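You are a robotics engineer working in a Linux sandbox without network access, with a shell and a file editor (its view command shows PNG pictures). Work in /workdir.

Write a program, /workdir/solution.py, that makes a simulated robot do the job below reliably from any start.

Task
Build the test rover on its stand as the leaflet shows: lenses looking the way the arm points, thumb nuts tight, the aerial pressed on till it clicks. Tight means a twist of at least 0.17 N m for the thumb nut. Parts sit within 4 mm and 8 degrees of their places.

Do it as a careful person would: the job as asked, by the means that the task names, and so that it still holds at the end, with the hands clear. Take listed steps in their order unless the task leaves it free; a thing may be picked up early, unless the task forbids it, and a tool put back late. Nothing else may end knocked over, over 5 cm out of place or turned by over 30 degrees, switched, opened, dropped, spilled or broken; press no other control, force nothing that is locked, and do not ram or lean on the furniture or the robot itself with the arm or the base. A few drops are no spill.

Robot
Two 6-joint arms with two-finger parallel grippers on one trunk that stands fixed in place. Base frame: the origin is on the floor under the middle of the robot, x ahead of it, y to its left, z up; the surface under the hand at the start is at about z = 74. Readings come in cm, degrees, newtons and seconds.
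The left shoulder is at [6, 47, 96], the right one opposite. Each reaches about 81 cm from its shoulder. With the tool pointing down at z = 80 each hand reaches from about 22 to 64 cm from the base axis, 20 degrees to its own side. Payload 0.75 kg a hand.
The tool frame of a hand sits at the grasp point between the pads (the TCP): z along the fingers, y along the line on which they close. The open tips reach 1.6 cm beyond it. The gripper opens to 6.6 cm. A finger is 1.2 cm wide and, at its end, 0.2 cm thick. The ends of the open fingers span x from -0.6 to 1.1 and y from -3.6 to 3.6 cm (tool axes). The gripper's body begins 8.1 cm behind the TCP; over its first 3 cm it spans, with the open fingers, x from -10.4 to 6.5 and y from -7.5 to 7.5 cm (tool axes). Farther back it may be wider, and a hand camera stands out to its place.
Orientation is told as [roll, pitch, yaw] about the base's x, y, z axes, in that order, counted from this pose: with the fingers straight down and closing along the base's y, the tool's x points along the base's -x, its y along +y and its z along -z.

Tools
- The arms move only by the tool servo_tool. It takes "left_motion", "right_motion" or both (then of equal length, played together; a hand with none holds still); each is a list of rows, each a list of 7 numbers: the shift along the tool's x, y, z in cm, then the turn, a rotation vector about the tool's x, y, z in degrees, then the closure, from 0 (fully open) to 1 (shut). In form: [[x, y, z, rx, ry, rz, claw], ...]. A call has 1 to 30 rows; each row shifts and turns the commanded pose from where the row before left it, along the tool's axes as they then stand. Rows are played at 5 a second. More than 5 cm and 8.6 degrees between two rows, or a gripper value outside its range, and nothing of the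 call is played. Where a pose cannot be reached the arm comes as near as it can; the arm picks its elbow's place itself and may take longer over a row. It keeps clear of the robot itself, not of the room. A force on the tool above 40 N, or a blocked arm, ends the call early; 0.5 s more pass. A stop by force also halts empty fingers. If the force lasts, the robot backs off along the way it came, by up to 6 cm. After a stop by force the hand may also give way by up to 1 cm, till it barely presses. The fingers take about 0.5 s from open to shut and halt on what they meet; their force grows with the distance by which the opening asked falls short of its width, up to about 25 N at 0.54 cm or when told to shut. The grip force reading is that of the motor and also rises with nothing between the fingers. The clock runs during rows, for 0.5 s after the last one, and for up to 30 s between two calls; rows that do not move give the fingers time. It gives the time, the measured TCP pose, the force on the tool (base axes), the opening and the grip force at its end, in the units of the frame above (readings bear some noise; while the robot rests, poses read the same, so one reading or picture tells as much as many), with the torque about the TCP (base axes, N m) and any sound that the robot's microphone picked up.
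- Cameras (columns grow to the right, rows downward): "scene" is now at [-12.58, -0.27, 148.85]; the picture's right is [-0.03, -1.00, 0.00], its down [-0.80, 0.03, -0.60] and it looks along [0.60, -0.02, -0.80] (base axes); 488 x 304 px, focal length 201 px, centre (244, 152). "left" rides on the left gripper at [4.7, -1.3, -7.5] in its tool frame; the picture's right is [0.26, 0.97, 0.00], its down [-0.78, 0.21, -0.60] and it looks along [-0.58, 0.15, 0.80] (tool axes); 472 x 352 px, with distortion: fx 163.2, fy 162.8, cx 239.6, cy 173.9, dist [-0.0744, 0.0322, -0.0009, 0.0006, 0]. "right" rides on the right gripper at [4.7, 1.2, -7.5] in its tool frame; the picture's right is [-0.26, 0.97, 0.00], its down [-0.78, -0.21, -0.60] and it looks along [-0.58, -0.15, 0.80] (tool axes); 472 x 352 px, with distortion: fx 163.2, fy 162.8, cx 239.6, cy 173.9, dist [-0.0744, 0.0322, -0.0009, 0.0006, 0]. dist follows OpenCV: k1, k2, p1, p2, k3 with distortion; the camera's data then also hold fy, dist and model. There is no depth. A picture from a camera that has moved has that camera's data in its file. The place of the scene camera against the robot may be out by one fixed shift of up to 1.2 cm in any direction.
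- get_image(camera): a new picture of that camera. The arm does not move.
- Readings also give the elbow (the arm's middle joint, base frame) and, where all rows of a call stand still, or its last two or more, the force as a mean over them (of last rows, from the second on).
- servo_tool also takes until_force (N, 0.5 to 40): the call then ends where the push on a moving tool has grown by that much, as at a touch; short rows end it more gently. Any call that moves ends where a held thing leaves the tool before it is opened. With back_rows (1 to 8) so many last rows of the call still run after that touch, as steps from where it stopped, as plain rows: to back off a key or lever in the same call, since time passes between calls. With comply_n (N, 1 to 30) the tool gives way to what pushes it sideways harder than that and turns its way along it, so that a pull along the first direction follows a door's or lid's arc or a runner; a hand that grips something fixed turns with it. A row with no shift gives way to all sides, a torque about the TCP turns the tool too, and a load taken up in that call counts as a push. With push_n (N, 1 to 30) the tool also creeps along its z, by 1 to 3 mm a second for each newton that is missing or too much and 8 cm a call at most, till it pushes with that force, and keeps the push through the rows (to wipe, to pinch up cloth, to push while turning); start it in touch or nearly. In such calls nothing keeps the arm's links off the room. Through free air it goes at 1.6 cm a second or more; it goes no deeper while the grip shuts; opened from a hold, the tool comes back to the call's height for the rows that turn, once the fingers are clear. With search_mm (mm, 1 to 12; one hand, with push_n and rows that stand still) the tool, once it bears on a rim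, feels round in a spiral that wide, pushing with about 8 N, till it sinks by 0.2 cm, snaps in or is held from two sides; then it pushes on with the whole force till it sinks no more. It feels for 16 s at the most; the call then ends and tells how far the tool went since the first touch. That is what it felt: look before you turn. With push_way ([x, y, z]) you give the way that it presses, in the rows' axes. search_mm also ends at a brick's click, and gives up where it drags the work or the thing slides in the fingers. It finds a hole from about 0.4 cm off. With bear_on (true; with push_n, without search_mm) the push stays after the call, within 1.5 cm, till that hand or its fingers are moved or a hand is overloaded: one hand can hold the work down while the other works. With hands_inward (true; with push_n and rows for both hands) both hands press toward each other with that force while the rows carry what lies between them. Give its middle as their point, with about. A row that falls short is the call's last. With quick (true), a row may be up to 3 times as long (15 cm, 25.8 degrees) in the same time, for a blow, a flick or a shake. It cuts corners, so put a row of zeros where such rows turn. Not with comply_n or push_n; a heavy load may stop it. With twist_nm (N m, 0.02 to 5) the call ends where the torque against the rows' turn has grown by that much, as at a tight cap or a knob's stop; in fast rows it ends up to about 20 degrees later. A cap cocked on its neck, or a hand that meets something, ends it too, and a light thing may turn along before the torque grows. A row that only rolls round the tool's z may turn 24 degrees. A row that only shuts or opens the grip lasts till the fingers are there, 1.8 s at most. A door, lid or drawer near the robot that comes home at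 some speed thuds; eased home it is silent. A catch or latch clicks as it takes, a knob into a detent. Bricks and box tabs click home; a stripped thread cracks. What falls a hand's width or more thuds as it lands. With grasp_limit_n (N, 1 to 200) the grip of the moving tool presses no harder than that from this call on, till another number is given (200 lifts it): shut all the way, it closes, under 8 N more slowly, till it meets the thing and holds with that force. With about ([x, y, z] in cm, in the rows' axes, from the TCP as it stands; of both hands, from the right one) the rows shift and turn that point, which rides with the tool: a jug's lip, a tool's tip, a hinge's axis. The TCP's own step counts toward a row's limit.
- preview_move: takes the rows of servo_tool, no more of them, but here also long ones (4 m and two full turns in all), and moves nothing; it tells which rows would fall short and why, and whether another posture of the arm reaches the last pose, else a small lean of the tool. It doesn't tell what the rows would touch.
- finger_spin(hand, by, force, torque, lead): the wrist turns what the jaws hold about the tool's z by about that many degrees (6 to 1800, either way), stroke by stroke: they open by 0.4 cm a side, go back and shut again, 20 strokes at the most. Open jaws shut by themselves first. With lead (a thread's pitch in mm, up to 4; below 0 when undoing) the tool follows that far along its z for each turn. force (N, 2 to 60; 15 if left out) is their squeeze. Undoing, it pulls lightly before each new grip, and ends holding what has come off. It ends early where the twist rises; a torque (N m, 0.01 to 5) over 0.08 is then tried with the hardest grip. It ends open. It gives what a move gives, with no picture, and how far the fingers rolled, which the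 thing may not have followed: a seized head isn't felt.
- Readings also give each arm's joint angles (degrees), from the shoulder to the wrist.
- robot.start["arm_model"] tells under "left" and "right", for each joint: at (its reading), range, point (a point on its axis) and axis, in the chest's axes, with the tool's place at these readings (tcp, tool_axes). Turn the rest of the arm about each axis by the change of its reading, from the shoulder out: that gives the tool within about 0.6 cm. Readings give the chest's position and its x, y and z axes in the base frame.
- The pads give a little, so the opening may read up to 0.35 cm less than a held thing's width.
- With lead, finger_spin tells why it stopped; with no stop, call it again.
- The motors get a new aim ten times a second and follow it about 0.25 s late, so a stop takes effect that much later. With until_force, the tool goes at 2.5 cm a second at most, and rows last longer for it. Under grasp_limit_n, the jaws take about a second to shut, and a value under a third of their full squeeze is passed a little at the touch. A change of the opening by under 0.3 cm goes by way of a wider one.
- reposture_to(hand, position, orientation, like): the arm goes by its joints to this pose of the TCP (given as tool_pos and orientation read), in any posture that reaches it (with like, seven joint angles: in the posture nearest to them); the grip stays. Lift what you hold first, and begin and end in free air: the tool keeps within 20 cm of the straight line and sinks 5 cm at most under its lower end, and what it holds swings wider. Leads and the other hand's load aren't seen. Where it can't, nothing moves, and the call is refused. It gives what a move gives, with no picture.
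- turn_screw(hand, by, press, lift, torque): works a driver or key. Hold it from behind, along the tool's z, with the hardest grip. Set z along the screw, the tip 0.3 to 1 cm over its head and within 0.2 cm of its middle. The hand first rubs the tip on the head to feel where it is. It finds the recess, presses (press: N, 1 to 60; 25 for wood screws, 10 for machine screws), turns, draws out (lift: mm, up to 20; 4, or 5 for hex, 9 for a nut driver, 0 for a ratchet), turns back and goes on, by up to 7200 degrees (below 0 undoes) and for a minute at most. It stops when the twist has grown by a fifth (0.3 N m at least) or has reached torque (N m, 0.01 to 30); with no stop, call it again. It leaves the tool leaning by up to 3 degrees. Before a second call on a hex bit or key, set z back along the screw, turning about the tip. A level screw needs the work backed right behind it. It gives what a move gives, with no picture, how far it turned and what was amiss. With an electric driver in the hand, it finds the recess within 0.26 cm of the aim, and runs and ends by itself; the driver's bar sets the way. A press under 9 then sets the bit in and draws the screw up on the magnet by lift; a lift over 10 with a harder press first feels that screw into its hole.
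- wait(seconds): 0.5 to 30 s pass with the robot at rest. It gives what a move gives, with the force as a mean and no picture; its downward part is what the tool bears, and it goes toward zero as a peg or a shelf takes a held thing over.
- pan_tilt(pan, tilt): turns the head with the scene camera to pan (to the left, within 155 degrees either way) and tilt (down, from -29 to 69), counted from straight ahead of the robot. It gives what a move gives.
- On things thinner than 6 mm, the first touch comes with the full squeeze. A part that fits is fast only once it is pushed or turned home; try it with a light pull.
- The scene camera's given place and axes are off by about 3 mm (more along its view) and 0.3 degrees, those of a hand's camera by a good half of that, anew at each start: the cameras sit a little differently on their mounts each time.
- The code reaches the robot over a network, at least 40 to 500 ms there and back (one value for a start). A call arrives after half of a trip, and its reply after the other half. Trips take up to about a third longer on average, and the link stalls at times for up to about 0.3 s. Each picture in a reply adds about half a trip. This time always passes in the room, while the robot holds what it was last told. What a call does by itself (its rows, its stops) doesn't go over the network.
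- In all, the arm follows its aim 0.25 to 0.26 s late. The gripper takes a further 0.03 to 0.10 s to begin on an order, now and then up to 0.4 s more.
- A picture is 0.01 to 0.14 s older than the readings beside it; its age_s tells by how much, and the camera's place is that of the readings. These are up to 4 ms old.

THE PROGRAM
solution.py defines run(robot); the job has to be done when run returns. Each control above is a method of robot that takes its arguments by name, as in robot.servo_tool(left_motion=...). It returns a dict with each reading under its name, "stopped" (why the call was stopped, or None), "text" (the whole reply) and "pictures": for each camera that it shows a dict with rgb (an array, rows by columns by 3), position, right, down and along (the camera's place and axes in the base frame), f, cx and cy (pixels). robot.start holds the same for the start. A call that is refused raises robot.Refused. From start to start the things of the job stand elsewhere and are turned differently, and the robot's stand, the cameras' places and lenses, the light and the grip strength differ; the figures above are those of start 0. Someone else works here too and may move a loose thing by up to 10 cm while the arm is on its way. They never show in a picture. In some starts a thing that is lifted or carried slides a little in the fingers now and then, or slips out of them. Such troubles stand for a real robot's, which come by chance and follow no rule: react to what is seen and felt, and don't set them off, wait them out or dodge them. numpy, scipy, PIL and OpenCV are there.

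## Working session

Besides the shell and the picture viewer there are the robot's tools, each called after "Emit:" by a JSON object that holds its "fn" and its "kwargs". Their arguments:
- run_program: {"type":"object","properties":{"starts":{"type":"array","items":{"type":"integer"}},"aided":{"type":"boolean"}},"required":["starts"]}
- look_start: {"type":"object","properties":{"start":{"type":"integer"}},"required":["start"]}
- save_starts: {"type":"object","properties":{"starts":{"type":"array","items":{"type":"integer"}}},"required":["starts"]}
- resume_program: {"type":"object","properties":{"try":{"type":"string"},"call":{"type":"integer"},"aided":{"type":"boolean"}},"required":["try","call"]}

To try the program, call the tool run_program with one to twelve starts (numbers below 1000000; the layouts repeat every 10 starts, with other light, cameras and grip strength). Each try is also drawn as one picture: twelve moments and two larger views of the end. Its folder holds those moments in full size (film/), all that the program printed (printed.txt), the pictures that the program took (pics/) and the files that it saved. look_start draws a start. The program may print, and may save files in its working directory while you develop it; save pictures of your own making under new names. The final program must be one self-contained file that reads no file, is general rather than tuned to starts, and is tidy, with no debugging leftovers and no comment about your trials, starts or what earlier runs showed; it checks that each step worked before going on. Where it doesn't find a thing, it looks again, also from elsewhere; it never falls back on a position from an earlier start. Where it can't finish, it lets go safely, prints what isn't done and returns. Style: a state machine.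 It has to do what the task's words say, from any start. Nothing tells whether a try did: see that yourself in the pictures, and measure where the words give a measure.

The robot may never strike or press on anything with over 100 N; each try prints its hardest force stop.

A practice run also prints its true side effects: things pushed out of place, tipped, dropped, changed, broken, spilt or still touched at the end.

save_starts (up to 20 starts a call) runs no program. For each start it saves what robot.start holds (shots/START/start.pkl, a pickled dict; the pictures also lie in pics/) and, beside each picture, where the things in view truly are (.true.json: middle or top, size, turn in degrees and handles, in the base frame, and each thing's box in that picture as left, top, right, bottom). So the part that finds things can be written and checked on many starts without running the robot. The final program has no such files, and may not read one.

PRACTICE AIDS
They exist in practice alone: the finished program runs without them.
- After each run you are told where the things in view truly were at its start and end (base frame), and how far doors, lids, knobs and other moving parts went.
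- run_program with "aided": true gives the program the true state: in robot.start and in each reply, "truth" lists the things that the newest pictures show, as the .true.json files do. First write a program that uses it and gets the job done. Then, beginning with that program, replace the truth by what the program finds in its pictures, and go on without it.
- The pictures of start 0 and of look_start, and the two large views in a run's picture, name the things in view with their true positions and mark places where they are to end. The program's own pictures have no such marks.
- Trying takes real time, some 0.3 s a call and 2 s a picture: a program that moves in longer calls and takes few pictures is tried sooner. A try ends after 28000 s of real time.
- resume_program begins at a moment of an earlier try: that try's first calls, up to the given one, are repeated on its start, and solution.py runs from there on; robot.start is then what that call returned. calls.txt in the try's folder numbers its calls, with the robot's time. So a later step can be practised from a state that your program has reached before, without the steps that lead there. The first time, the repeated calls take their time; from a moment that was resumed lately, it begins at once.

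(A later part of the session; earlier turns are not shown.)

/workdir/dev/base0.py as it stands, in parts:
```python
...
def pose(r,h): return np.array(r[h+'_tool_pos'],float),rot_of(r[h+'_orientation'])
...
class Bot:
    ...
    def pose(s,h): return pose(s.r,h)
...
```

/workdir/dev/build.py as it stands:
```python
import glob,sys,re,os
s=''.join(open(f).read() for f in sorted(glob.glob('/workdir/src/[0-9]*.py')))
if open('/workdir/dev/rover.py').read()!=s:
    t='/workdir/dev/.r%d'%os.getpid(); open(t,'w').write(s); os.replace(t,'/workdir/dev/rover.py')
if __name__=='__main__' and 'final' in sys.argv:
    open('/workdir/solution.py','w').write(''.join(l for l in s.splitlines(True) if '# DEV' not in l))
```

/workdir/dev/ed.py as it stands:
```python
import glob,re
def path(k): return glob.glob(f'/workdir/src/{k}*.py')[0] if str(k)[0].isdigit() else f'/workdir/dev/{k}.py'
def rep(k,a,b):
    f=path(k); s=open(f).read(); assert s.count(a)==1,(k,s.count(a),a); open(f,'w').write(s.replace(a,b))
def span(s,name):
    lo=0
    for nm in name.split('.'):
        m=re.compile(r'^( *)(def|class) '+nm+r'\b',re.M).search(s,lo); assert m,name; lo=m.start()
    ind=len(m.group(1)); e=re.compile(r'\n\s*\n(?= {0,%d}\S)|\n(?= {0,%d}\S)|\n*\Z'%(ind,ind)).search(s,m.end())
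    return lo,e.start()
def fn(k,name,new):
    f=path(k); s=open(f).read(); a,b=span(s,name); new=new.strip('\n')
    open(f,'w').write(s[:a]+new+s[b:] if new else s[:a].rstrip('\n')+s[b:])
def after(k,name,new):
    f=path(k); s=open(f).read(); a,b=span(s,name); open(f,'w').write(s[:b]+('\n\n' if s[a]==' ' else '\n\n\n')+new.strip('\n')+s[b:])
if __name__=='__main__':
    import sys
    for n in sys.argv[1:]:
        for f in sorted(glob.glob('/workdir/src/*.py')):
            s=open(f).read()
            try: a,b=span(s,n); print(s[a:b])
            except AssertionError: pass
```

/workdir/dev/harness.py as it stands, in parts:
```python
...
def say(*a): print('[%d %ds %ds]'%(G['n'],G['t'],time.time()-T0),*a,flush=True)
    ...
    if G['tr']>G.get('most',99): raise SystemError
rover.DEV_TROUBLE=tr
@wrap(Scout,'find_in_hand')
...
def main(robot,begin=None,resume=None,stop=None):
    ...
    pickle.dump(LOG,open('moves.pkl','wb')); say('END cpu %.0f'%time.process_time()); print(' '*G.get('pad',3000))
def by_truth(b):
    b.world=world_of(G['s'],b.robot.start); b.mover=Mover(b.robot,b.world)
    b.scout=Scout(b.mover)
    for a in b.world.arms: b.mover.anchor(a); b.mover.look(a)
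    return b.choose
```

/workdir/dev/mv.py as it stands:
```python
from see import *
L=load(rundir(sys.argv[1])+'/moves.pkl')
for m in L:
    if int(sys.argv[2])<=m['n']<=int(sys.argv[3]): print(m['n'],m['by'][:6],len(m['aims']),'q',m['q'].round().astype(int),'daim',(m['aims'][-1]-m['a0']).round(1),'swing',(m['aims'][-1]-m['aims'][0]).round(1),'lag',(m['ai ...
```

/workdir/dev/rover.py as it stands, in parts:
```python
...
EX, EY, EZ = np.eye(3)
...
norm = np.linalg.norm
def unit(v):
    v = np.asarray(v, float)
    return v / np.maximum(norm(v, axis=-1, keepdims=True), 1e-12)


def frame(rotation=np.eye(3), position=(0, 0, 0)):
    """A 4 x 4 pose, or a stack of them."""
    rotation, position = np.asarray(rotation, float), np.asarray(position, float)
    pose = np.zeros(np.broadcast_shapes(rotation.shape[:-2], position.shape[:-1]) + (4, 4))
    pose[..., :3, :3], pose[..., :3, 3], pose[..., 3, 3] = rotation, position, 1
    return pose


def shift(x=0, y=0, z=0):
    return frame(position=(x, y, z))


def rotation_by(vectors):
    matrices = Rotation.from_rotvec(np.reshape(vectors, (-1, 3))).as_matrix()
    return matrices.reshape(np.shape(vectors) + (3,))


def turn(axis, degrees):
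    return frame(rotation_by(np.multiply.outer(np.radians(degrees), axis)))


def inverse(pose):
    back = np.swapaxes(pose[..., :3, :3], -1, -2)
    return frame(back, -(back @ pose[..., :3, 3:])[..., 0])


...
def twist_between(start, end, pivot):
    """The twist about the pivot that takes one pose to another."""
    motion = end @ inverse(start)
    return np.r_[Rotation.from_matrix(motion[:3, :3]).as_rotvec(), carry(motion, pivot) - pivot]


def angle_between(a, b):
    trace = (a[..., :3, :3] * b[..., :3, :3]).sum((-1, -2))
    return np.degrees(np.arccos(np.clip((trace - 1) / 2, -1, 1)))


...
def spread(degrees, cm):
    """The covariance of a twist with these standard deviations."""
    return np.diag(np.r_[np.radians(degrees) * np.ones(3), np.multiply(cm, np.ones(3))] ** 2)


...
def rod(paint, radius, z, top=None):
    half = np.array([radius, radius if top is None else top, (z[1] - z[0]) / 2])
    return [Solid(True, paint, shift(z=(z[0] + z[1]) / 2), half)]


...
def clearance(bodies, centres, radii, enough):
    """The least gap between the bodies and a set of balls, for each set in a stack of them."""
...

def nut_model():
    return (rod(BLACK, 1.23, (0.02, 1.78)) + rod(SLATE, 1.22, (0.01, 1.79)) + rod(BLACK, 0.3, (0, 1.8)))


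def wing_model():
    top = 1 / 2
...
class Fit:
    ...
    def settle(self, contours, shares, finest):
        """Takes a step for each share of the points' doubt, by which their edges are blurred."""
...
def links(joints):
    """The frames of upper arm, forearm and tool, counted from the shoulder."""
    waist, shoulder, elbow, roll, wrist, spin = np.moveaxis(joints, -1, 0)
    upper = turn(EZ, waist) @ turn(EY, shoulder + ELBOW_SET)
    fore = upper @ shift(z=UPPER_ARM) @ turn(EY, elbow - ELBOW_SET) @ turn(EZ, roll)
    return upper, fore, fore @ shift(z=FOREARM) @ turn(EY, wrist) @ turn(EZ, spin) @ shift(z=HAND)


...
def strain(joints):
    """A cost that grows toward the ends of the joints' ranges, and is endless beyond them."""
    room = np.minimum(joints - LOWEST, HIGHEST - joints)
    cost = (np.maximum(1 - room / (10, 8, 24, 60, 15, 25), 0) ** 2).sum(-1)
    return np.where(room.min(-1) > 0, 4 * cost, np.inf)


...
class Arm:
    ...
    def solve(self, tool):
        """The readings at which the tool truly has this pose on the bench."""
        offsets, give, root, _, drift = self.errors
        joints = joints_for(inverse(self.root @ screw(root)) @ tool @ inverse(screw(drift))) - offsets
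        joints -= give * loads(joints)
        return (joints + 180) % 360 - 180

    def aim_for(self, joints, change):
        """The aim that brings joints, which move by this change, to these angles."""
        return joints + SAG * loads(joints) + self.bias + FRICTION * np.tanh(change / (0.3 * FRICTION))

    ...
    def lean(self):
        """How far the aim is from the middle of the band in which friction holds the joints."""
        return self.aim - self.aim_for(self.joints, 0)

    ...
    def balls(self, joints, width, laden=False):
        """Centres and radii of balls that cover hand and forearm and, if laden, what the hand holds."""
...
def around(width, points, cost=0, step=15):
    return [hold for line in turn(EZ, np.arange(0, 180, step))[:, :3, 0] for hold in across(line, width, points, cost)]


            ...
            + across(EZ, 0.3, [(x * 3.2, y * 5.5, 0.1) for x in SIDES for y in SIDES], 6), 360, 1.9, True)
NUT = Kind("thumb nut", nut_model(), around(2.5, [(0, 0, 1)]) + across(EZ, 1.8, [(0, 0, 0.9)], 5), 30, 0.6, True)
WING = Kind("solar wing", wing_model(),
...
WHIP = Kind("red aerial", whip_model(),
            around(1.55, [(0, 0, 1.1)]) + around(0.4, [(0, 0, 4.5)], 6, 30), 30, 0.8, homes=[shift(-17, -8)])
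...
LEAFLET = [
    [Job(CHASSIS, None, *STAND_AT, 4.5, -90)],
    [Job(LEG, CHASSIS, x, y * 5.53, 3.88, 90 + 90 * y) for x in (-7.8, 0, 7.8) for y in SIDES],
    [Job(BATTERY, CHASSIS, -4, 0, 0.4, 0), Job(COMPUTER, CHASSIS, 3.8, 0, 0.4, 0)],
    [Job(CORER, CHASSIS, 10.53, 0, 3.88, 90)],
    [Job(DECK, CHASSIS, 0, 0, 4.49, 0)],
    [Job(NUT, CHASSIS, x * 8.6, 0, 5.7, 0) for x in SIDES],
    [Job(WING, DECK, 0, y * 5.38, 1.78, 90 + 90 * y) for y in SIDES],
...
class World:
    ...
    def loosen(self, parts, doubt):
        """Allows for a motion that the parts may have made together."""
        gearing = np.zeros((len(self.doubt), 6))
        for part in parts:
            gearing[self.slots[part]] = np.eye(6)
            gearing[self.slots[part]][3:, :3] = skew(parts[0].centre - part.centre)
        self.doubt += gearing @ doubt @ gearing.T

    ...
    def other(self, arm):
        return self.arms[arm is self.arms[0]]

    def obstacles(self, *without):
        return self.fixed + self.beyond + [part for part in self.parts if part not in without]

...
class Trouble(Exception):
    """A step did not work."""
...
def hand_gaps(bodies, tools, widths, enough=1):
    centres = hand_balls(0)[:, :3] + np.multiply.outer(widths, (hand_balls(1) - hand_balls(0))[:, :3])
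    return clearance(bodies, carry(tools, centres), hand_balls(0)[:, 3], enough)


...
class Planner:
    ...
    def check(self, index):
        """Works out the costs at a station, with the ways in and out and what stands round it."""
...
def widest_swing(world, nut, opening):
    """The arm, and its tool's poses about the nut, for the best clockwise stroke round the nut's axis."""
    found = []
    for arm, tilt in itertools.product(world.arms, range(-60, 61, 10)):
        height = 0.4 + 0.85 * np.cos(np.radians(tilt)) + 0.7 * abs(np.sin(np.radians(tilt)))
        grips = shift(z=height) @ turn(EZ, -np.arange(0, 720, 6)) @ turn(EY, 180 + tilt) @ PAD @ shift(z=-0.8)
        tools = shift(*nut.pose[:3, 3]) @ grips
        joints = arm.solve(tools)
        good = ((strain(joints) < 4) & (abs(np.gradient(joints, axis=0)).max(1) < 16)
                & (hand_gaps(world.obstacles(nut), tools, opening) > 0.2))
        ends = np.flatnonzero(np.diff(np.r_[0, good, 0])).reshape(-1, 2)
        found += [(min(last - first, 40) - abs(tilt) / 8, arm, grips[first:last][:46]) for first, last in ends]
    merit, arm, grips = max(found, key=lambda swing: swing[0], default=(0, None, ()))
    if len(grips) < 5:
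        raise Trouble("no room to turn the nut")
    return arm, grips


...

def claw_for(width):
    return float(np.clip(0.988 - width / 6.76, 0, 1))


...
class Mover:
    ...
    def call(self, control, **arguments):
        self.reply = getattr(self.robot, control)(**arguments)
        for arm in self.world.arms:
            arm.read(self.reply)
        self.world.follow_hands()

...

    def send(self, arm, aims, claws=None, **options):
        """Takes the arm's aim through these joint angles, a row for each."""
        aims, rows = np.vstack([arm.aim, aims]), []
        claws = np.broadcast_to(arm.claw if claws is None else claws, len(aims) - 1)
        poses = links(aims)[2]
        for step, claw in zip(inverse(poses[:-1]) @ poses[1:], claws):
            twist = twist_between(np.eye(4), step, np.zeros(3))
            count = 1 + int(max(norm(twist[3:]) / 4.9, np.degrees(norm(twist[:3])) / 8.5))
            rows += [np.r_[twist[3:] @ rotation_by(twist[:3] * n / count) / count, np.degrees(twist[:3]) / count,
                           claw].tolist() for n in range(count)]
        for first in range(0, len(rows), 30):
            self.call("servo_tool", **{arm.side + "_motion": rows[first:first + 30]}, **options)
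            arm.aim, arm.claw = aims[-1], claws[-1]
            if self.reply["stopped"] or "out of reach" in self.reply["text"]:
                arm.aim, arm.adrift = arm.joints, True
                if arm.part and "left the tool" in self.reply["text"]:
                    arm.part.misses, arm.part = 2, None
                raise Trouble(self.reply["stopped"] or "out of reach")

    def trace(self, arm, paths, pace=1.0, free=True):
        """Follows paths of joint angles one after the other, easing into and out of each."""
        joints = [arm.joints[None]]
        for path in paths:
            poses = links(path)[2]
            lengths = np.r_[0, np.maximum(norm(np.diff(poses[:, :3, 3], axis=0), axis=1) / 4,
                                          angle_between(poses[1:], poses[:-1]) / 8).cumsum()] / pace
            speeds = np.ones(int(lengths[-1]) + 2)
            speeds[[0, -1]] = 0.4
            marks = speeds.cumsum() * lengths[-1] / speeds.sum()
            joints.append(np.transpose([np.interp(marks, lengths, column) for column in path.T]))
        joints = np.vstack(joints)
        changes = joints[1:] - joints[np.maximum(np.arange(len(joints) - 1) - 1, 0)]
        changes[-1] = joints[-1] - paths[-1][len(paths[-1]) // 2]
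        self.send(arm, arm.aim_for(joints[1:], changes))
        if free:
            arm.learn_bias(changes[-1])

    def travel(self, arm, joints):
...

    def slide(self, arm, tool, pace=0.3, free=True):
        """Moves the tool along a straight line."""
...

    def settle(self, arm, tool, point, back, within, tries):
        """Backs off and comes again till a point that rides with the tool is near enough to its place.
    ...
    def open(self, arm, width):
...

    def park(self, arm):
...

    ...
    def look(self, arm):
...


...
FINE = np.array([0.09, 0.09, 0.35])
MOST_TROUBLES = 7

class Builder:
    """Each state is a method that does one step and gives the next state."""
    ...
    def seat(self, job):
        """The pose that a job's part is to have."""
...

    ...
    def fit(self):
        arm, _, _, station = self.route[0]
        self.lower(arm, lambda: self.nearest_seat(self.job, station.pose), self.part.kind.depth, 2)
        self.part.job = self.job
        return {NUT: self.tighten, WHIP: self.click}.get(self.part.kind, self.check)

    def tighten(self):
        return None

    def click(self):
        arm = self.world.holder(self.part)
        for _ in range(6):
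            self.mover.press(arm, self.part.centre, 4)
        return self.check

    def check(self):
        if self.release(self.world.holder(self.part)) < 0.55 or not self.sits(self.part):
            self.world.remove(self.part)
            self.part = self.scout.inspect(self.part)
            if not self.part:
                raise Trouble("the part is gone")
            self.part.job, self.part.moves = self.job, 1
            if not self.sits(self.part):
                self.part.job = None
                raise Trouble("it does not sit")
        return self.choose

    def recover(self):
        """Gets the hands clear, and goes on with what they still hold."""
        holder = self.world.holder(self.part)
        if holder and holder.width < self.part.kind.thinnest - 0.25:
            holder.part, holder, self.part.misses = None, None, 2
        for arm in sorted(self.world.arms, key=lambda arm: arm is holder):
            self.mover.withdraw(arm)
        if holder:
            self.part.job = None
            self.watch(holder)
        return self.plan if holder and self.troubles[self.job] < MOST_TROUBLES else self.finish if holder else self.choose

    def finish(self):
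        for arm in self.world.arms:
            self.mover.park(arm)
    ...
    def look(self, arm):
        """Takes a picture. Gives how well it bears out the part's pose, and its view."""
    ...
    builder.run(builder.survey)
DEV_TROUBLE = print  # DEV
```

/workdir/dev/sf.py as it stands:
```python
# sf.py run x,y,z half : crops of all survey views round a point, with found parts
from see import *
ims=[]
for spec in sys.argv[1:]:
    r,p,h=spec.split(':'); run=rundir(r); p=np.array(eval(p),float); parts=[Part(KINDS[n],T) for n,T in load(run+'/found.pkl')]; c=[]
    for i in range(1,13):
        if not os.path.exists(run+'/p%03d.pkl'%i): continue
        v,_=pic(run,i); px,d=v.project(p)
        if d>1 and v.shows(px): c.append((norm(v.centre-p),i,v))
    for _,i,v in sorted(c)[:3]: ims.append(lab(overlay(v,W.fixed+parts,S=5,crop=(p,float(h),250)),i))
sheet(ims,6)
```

Emit:
{"fn": "resume_program", "kwargs": {"try": "023_start0", "call": 269, "aided": true}}

```text
start 0: the program ran to its end; ended at 648 s after 60 calls; force stops 0; side effects: none; picture: runs/024_start0/film.png
truly, at the start (base frame, cm): rover chassis middle [41.9, 15.0, 78.1], turned -90.0 degrees; wheel leg middle [66.8, 22.6, 79.9], turned -7.0 degrees; wheel leg middle [56.8, 15.7, 80.4], turned -90.0 degrees; wheel leg middle [50.5, 5.3, 78.9], turned -174.0 degrees; wheel leg middle [53.5, 33.0, 78.8], turned -22.0 degrees; wheel leg middle [63.2, 15.7, 80.4], turned 90.0 degrees; wheel leg middle [63.2, 7.7, 80.4], turned 90.0 degrees; rover battery middle [44.5, -26.9, 76.5], turned -56.0 degrees; rover computer middle [38.3, -52.0, 76.5], turned 82.0 degrees; rover deck middle [60.5, -50.3, 76.3], turned -90.0 degrees; solar wing middle [47.3, -40.8, 76.7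], turned -90.0 degrees; solar wing middle [47.3, -55.3, 76.7], turned -90.0 degrees; camera mast middle [39.0, -0.3, 80.8], turned -90.0 degrees; camera head middle [34.1, -10.0, 76.7], turned 167.0 degrees; dish aerial middle [32.3, -20.4, 76.3], turned -112.0 degrees; coring arm middle [35.8, -32.2, 75.9], turned 116.0 degrees
truly, at the end (base frame, cm): rover chassis middle [55.6, -17.5, 82.6], turned -90.0 degrees; wheel leg middle [66.7, 22.6, 79.9], turned -7.0 degrees; wheel leg middle [56.8, 15.7, 80.4], turned -90.0 degrees; wheel leg middle [49.3, 3.6, 77.4], turned 15.0 degrees; wheel leg middle [53.5, 33.0, 78.8], turned -22.0 degrees; wheel leg middle [63.2, 15.8, 80.4], turned 90.0 degrees; wheel leg middle [63.2, 7.8, 80.4], turned 90.0 degrees; rover battery middle [44.5, -26.9, 76.5], turned -56.0 degrees; rover computer middle [38.3, -52.0, 76.5], turned 82.0 degrees; rover deck middle [55.7, -16.9, 85.3], turned -90.0 degrees; solar wing middle [47.3, -40.8, 76.7], turned -90.0 degrees; solar wing middle [47.3, -55.3, 76.7], turned -90.0 degrees; camera mast middle [39.0, -0.3, 80.8], turned -90.0 degrees; camera head middle [34.1, -10.0, 76.7], turned 167.0 degrees; dish aerial middle [32.3, -20.4, 76.3], turned -112.0 degrees; coring arm middle [35.8, -32.2, 75.9], turned 118.0 degrees
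```

```bash
cd /workdir/dev; ./lg 024s0 0 999 330 | grep -E "twist [0-9]|spin|TEXT|ERR" | sed 's/(the readings.*//; s/; the commanded.*//'; tail -5 ../runs/024_start0/printed.txt | cut -c1-100
```

```text
233 TEXT ['fingers rolled: 187.0', 'strokes: 3', 'stopped: it turns too hard, or the strokes slip, at about .21 N m']
233 spin [-1.75 -7.81 11.39] q5 67.5 L-230.39 F[4 3 0] M[-.05 .04 -.05] 3.7
[233 644s 520s] spin [-1.75 -7.81 11.39] q5 67.5 L-230.39 F[4 3 0] M[-0.05  0.04 -0.05] 3.7
[235 647s 522s]     slide r err [-0.6   1.3   0.2  -0.24 -0.13 -0.93] F[-2 -1 -2] M[ 0.   -0.06  0.0
[236 647s 523s]     look 59 right 0.88 cam 0.1 0.02 0.50/75 moved [ 0.5  -0.2   0.3   0.02 -0.01 -0.
[236 647s 523s] END cpu 1
                                                                                                    
```

```bash
cd /workdir/dev; ./lg 024s0 0 999 130 | grep -E "twist|shut|look" | sed -E 's/M\[[^]]* ([^] ]*)\]/M\1/'
```

```text
177 look 58 right .84 cam .3 .15 .56/76 moved [-2.3 2.7 -1.8 -.03 .08 .17] 
179 shut [-.59 -8.91 11.12] q5 -163.1 L0.13 F[9 4 1] M-.03 2.33
180 twist .06 8 [-.18 -8.97 11.35] q5 23.4 L0.28 F[0 0 -2] M-.16 2.33
185 shut [0. -10.66 11.36] q5 -164.3 L0.47 F[8 -6 1] M.02 .0
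186 twist .06 8 [-.7 -10.81 11.] q5 -44.1 L0.47 F[-4 -2 0] M-.07 .0
191 shut [-0. -10.62 11.37] q5 -163.8 L0.04 F[7 -6 5] M-.13 .0
192 twist .12 4 [-.19 -10.8 10.91] q5 -84.9 L0.50 F[-7 -12 0] M.13 .0
197 shut [-1.13 -8.81 10.83] q5 -162.8 L-.11 F[4 3 0] M.09 2.37
198 twist .17 4 [-1.04 -8.09 11.18] q5 -99.1 L-.20 F[2 2 -1] M-.12 2.33
203 shut [-1.07 -8.83 10.93] q5 -163.4 L0.22 F[1 1 0] M-.06 2.33
204 twist .22 4 [-1.1 -8.84 10.94] q5 -159.9 L0.05 F[-6 -2 -1] M-.19 2.37
209 shut [-1.01 -8.89 10.82] q5 -163.0 L0.09 F[4 2 -1] M.01 2.33
210 twist .3 4 [-1.12 -7.42 10.96] q5 -83.1 L-.14 F[-4 2 -1] M.22 2.0
215 shut [-.95 -8.89 11.17] q5 -163.2 L0.29 F[-2 -3 1] M.05 2.37
216 twist .4 4 [-.39 -9.14 11.29] q5 -103.4 L-.13 F[0 -3 0] M.26 2.29
221 shut [-.94 -8.88 11.14] q5 -163.3 L0.01 F[-1 0 0] M-.06 2.37
222 twist .12 -3 [-.82 -8.86 11.14] q5 -165.4 L0.16 F[2 1 1] M.13 2.37
227 shut [-.83 -8.92 10.91] q5 -163.3 L0.02 F[0 1 0] M.03 2.37
228 twist .2 -3 [-.79 -8.94 10.91] q5 -166.3 L0.10 F[2 0 1] M.17 2.37
236 look 59 right .88 cam .1 .02 .50/75 moved [.5 -.2 .3 .02 -.01 -.01] 
```

```bash
cd /workdir/dev; ./py mv.py 024_start0 178 203 | sed -E 's/ +/ /g; s/\[ /[/g; s/ \]/]/g; s/swing \[[^]]*\]//' | head -12
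```

```text
178 trace 2 q [26 45 58 -6 78 -163] daim [0.3 0.3 1. 0.5 -1.5 0.4]  lag [-0.09 -1.94 0.11 -0.15 0.11 -0.14]
179 open 1 q [26 45 58 -6 78 -163] daim [0. 0. 0. 0. 0. 0.]  lag [-0.09 -1.96 0.08 -0.15 0.17 -0.14]
181 open 1 q [26 46 56 -6 80 23] daim [0. 0. 0. 0. 0. 0.]  lag [0.02 -0.06 -0.14 -0.07 0.29 0.51]
183 trace 25 q [22 45 58 -8 78 -162] daim [0. -1.9 2.8 -0.6 -1.2 -186.4]  lag [3.39 -1.5 0.52 1.48 0.54 -1.18]
184 trace 5 q [22 45 58 -8 78 -163] daim [1.4 0.4 -1. 1.5 1. -0.8]  lag [4.93 -1.04 -0.4 2.46 1.15 -0.82]
185 open 1 q [24 45 58 -7 79 -164] daim [0. 0. 0. 0. 0. 0.]  lag [3.29 -1.01 -0.1 1.22 0.62 0.01]
187 open 1 q [24 46 57 -7 82 -44] daim [0. 0. 0. 0. 0. 0.]  lag [0. 0.04 -0.09 0. 0.19 -0.]
189 trace 17 q [23 45 59 -8 78 -162] daim [1.8 -1.6 1.6 0.2 -3.5 -119.3]  lag [3.61 -1.32 0.32 1.73 0.49 -1.18]
190 trace 5 q [22 45 58 -8 78 -163] daim [1.2 0.8 -1.2 1.2 0.9 -0.8]  lag [4.9 -0.6 -0.74 2.53 1. -0.85]
191 open 1 q [24 45 58 -7 79 -164] daim [0. 0. 0. 0. 0. 0.]  lag [3.18 -0.62 -0.31 1.43 0.51 -0.46]
193 open 1 q [28 46 57 -5 80 -84] daim [0. 0. 0. 0. 0. 0.]  lag [-3.71 -0.09 0.47 -1.52 0.17 -0.54]
195 trace 11 q [26 45 58 -7 78 -163] daim [-2.2 -1.5 1.8 -1.5 -1.6 -79.1]  lag [-0.08 -1.7 0.41 -0.05 0.07 -0.15]
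```

```bash
cd /workdir/dev; sed -i 's/W.fixed+parts,S=5,crop=(p,float(h),250))/W.fixed+parts,S=6,crop=(p,abs(float(h)),250),dots=float(h)>0)/' sf.py; ./py sf.py 019_start12:-23.1,20.1,0:-3 018_start19:-1,48,0:-4
```

```text
(no output)
```

View /workdir/tmp/a.png

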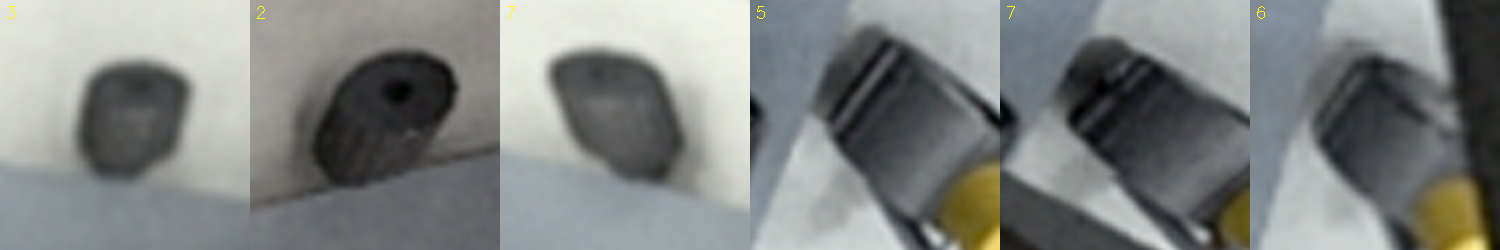

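```bash
cd /workdir/dev; cat > /tmp/e.py <<'EOF'
from ed import *
fn(75,'Mover.send','''
    def send(self, arm, aims, claws=None, **options):
        """Takes the arm's aim through these joint angles, a row for each."""
        aims, rows = np.vstack([arm.aim, aims]), []
        claws = np.broadcast_to(arm.claw if claws is None else claws, len(aims) - 1)
        poses, longest = links(aims)[2], 2.95 if options.get("quick") else 0.98
        for step, claw in zip(inverse(poses[:-1]) @ poses[1:], claws):
            twist = twist_between(np.eye(4), step, np.zeros(3))
            count = 1 + int(max(norm(twist[3:]) / 5, np.degrees(norm(twist[:3])) / 8.6) / longest)
            rows += [np.r_[twist[3:] @ rotation_by(twist[:3] * n / count) / count, np.degrees(twist[:3]) / count,
                           claw].tolist() for n in range(count)]
        for first in range(0, len(rows), 30):
            self.call("servo_tool", **{arm.side + "_motion": rows[first:first + 30]}, **options)
            arm.aim, arm.claw = aims[-1], claws[-1]
            if "stopped in row" in self.reply["text"] or "out of reach" in self.reply["text"] or self.reply["stopped"]:
                arm.aim, arm.adrift = arm.joints, True
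                if arm.part and "left the tool" in self.reply["text"]:
                    arm.part.misses, arm.part = 2, None
                raise Stopped(self.reply["stopped"] or "the arm fell short")
''')
rep(75,"def claw_for",'class Stopped(Trouble):\n    """The robot has ended a motion early."""\n\n\ndef claw_for')
rep(75,"def trace(self, arm, paths, pace=1.0, free=True):","def trace(self, arm, paths, pace=1.0, free=True, **options):")
rep(75,"        for path in paths:\n","        for path, pace in zip(paths, np.broadcast_to(pace, len(paths))):\n")
rep(75,"self.send(arm, arm.aim_for(joints[1:], changes))","self.send(arm, arm.aim_for(joints[1:], changes), **options)")
fn(80,'Builder.tighten','''
    def tighten(self):
        """Screws the nut down, stroke by stroke, till it holds against the twist that counts as tight."""
        nut, mover = self.part, self.mover
        arm, grips = widest_swing(self.world, nut, NUT_OPENING)
        mover.park(self.world.other(arm))
        mover.open(arm, NUT_OPENING)
        mover.travel(arm, arm.solve(shift(*nut.pose[:3, 3] + 2 * EZ) @ grips[0]))
        mover.look(arm)
        turned, reached, stalls = 0, 0, 0
        while stalls < 5:
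            tools = shift(*self.seat(self.job)[:3, 3]) @ (grips[len(grips) // 2 - 3:][:7] if stalls else grips)
            over = [arm.joints] + list(arm.solve(shift(*self.seat(self.job)[:3, 3] + 1.8 * EZ) @ grips))
            start = len(grips) // 2 - 3 if stalls else 0
            back = np.array([over[1 + n] for n in np.linspace(reached, start, 12).round().astype(int)])
            mover.trace(arm, [np.array([arm.joints, back[0]]), back, np.array([back[-1], arm.solve(tools[0])])], (0.5, 2.5, 0.25), quick=True)
            mover.settle(arm, tools[0], tools[0, :3, 3], 1.8 * EZ, 0.25, 2)
            mover.open(arm, 0)
            try:
                mover.trace(arm, [arm.solve(tools)], 0.5 if stalls else 1, False, twist_nm=(0.12, 0.2, 0.26, 0.26, 0.17)[stalls])
                stalls = stalls + 1 if 0 < stalls < 4 else 0
            except Stopped:
                stalls += 1
            reached = angle_between(grips, arm.tool).argmin()
            turned += 6 * (reached - start)
            DEV_SAY("stroke", start, reached, len(grips), turned, stalls, (arm.tool - shift(*self.seat(self.job)[:3, 3]) @ grips[reached])[:3, 3], arm.width, mover.reply[arm.side + "_moment"][2], "L%.1f" % arm.lean[5], mover.reply["stopped"])
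            mover.open(arm, NUT_OPENING)
            if turned > 3600:
                break
        mover.slide(arm, shift(z=2) @ arm.tool @ shift(z=-3))
        self.world.loosen([nut], spread(0, (0, 0, 0.4)))
        mover.look(arm)
        DEV_SAY("nut at", (nut.pose - self.seat(self.job))[:3, 3])
        return self.choose
''')
rep(80,"{NUT: self.tighten, WHIP: self.click}.get(self.part.kind, self.check)","self.click if self.part.kind is WHIP else self.check")
rep(80,"""                raise Trouble("it does not sit")
        return self.choose""","""                raise Trouble("it does not sit")
        return self.tighten if self.part.kind is NUT else self.choose""")
rep(80,"MOST_TROUBLES = 7","NUT_OPENING = 4.2\nMOST_TROUBLES = 7")
rep(80,"DEV_TROUBLE = print","DEV_TROUBLE = DEV_SAY = print")
rep(55,"(0, 0, 0.9)], 5), 30, 0.6, True)","(0, 0, 0.9)], 5), 30, 0.95, True)")
rep(55,"x * 8.6, 0, 5.7, 0","x * 8.6, 0, 5.33, 0")
rep(70,"height = 0.4 + 0.85","height = -0.1 + 0.85")
rep(70,"hand_gaps(world.obstacles(nut), tools, opening) > 0.2","hand_gaps(world.obstacles(nut), shift(z=0.2) @ tools, opening) > 0.25")
fn(30,'nut_model','''
def nut_model():
    return (rod(BLACK, 1.22, (0.6, 1.78)) + rod(SLATE, 1.21, (1.7, 1.79)) + rod(BLACK, 0.7, (0, 0.6))
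            + rod(BLACK, 0.3, (1, 1.8)))
''')
rep(55,"around(2.5, [(0, 0, 1)])","around(2.45, [(0, 0, 1.2)])")
rep('harness',"rover.DEV_TROUBLE=tr","rover.DEV_TROUBLE=tr; rover.DEV_SAY=say")
rep('harness',"def by_truth","""def skipping(skip):
    old=Builder.open_steps; Builder.open_steps=lambda s:[st for st in old(s) if not any(st[0] in LEAFLET[i] for i in skip)]
def side_view(b,o,p,elev,dist=13,seen=()):
    C=frame(Rotation.random(9000,random_state=1).as_matrix(),p)@shift(z=-dist)@turn(EX,-18); q=o.solve(C@inverse(o.mount)); d=unit(C[:,:3,3]-p)
    c=strain(q)+abs(q-o.joints).max(1)/100+10*abs(d[:,2]-elev)+sum(4*np.maximum(d@e,0)**2 for e in seen)
    for i in np.argsort(c)[:300]:
        if np.isfinite(c[i]) and clearance(b.world.obstacles(),*o.balls(q[i],6.6),3)>1.5: b.mover.open(o,6.6); b.mover.travel(o,q[i]); b.mover.look(o); say('SHOWN',G['pic']); return d[i]
def by_truth""")
EOF
./py /tmp/e.py; ./py build.py; cat > ../solution.py <<'EOF'
import sys; sys.path.insert(0,'/workdir/dev')
from harness import *
def test(b):
    G['most']=8; skipping((1,2,3)); st=b.check(); side_view(b,b.world.arms[1],b.part.centre,.2); return st
def run(robot): main(robot,test,'/workdir/runs/022_start0/ck_0176_tighten.pkl')
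EOF
```

```text
(no output)
```

Emit:
{"fn": "resume_program", "kwargs": {"try": "022_start0", "call": 176, "aided": true}}

```text
start 0: the program ran to its end; ended at 680 s after 149 calls; force stops 0; side effects: none; picture: runs/025_start0/film.png
truly, at the start (base frame, cm): rover chassis middle [41.9, 15.0, 78.1], turned -90.0 degrees; wheel leg middle [66.8, 22.6, 79.9], turned -7.0 degrees; wheel leg middle [56.8, 15.7, 80.4], turned -90.0 degrees; wheel leg middle [50.5, 5.3, 78.9], turned -174.0 degrees; wheel leg middle [53.5, 33.0, 78.8], turned -22.0 degrees; wheel leg middle [63.2, 15.7, 80.4], turned 90.0 degrees; wheel leg middle [63.2, 7.7, 80.4], turned 90.0 degrees; rover battery middle [44.5, -26.9, 76.5], turned -56.0 degrees; rover computer middle [38.3, -52.0, 76.5], turned 82.0 degrees; rover deck middle [60.5, -50.3, 76.3], turned -90.0 degrees; solar wing middle [47.3, -40.8, 76.7], turned -90.0 degrees; solar wing middle [47.3, -55.3, 76.7], turned -90.0 degrees; camera mast middle [39.0, -0.3, 80.8], turned -90.0 degrees; camera head middle [34.1, -10.0, 76.7], turned 167.0 degrees; dish aerial middle [32.3, -20.4, 76.3], turned -112.0 degrees; coring arm middle [35.8, -32.2, 75.9], turned 116.0 degrees
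truly, at the end (base frame, cm): rover chassis middle [55.7, -17.4, 82.6], turned -90.0 degrees; wheel leg middle [66.7, 22.6, 79.9], turned -7.0 degrees; wheel leg middle [56.8, 15.7, 80.4], turned -90.0 degrees; wheel leg middle [49.3, 3.6, 77.4], turned 15.0 degrees; wheel leg middle [53.5, 33.0, 78.8], turned -22.0 degrees; wheel leg middle [63.2, 15.7, 80.4], turned 90.0 degrees; wheel leg middle [63.2, 7.7, 80.4], turned 90.0 degrees; rover battery middle [44.5, -26.9, 76.5], turned -56.0 degrees; rover computer middle [38.3, -52.0, 76.5], turned 82.0 degrees; rover deck middle [55.7, -16.7, 85.3], turned -89.0 degrees; solar wing middle [47.3, -40.8, 76.7], turned -90.0 degrees; solar wing middle [47.3, -55.3, 76.7], turned -90.0 degrees; camera mast middle [39.0, -0.3, 80.8], turned -90.0 degrees; camera head middle [34.1, -10.0, 76.7], turned 167.0 degrees; dish aerial middle [32.3, -20.4, 76.3], turned -112.0 degrees; coring arm middle [35.8, -32.2, 75.9], turned 126.0 degrees
```

```bash
cd /workdir/dev; ./sm 025s0 0 9999 "stroke|nut at|SHOWN" | sed 's/stopped in row [0-9]* ([a-z]* hand)//; s/None//' | cut -c1-110
```

```text
180 SEATED? thumb nut [.3 1.4 0. -0. .03 -.02]
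183 SHOWN 59
192 stroke 0 45 46 270 0 [-.14 .05 -.3] 2.33 .11 L0.3 
198 stroke 0 45 46 540 0 [-.12 .14 .05] 2.33 .1 L0.3 
204 stroke 0 45 46 810 0 [-.09 -.02 .05] 2.33 .08 L0.2 
211 stroke 0 45 46 1080 0 [-.19 .16 -.06] 2.33 .08 L0.1 
217 stroke 0 45 46 1350 0 [-.15 .15 -.25] 2.33 .09 L0.1 
224 stroke 0 45 46 1620 0 [-.13 .26 -.09] 2.33 .1 L0.1 
231 stroke 0 45 46 1890 0 [-.14 .12 -.12] 2.33 .08 L0.4 
237 stroke 0 45 46 2160 0 [-.18 .32 -.14] 2.33 .12 L0.6 
242 stroke 0 2 46 2172 1 [-.06 .18 .09] 2.33 -.21 L0.4 : the torque grew by the amount asked; the commanded po
248 stroke 20 24 46 2196 2 [-.14 -.14 -.05] 2.33 -.26 L-.3 : the torque grew by the amount asked; the commande
253 stroke 20 25 46 2226 3 [-.14 .08 -.08] 2.37 -.16 L-.3 : the torque grew by the amount asked; the commanded
259 stroke 20 21 46 2232 4 [-.02 .03 -.04] 2.37 -.16 L-.4 : the torque grew by the amount asked; the commanded
264 stroke 20 26 46 2268 0 [-.28 0. -.12] 2.37 .35 L1.0 
269 stroke 0 1 46 2274 1 [.05 .15 -.04] 2.37 -.21 L-.4 : the torque grew by the amount asked; the commanded po
275 stroke 20 21 46 2280 2 [.01 .09 .22] 2.37 -.13 L-.5 : the torque grew by the amount asked; the commanded p
280 stroke 20 26 46 2316 3 [-.48 -.25 -.02] 2.26 .17 L0.4 
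286 stroke 20 22 46 2328 4 [-.15 -.17 -.06] 2.33 -.16 L-.5 : the torque grew by the amount asked; the commande
291 stroke 20 21 46 2334 5 [-.01 -.06 .01] 2.33 -.31 L-.5 : the torque grew by the amount asked; the commanded
294 nut at [.01 .01 -.68]
300 TROUBLE no way to bring it there in ['plan']
304 TROUBLE no way to bring it there in ['plan']
308 TROUBLE no way to bring it there in ['plan']
312 TROUBLE no way to bring it there in ['plan']
316 TROUBLE no way to bring it there in ['plan']
320 TROUBLE no way to bring it there in ['plan']
324 TROUBLE no way to bring it there in ['plan']
325 END cpu 19
Not done: 1 x thumb nut
Not done: 2 x solar wing
Not done: 1 x mast
Not done: 1 x red aerial
Not done: 1 x dish
Not done: 1 x camera head
```

```bash
cd /workdir; ls; wc -l src/*; ls dev; cat solution.py; ls runs | tail -30
```

```text
dev
pics
runs
shots
solution.py
src
src_old
start0
tmp
   108 src/10_geometry.py
   249 src/20_shapes.py
   136 src/30_models.py
   243 src/40_vision.py
   162 src/50_arm.py
   106 src/55_parts.py
   131 src/60_world.py
   231 src/65_find.py
   256 src/70_plan.py
   147 src/75_move.py
    83 src/78_scout.py
   356 src/80_build.py
  2208 total
__pycache__
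ba.py
ba2.py
base0.py
build.py
ck.py
col.py
dv.py
ed.py
em.py
fr.py
geo.py
harness.py
last.sh
lg
mont.py
mv.py
oldadjust.py
plot.py
py
reinit.py
rover.py
see.py
sets.py
sf.py
sm
t1.py
t2.py
tf.py
up.py
import sys; sys.path.insert(0,'/workdir/dev')
from harness import *
def test(b):
    G['most']=8; skipping((1,2,3)); st=b.check(); side_view(b,b.world.arms[1],b.part.centre,.2); return st
def run(robot): main(robot,test,'/workdir/runs/022_start0/ck_0176_tighten.pkl')
014_start5
014_start7
015_start1
015_start2
016_start1
017_start0
017_start1
017_start2
017_start3
017_start4
017_start5
017_start6
017_start7
017_start8
017_start9
018_start10
018_start14
018_start15
018_start16
018_start19
019_start11
019_start12
020_start0
021_start0
021_start7
022_start0
022_start7
023_start0
024_start0
025_start0
```

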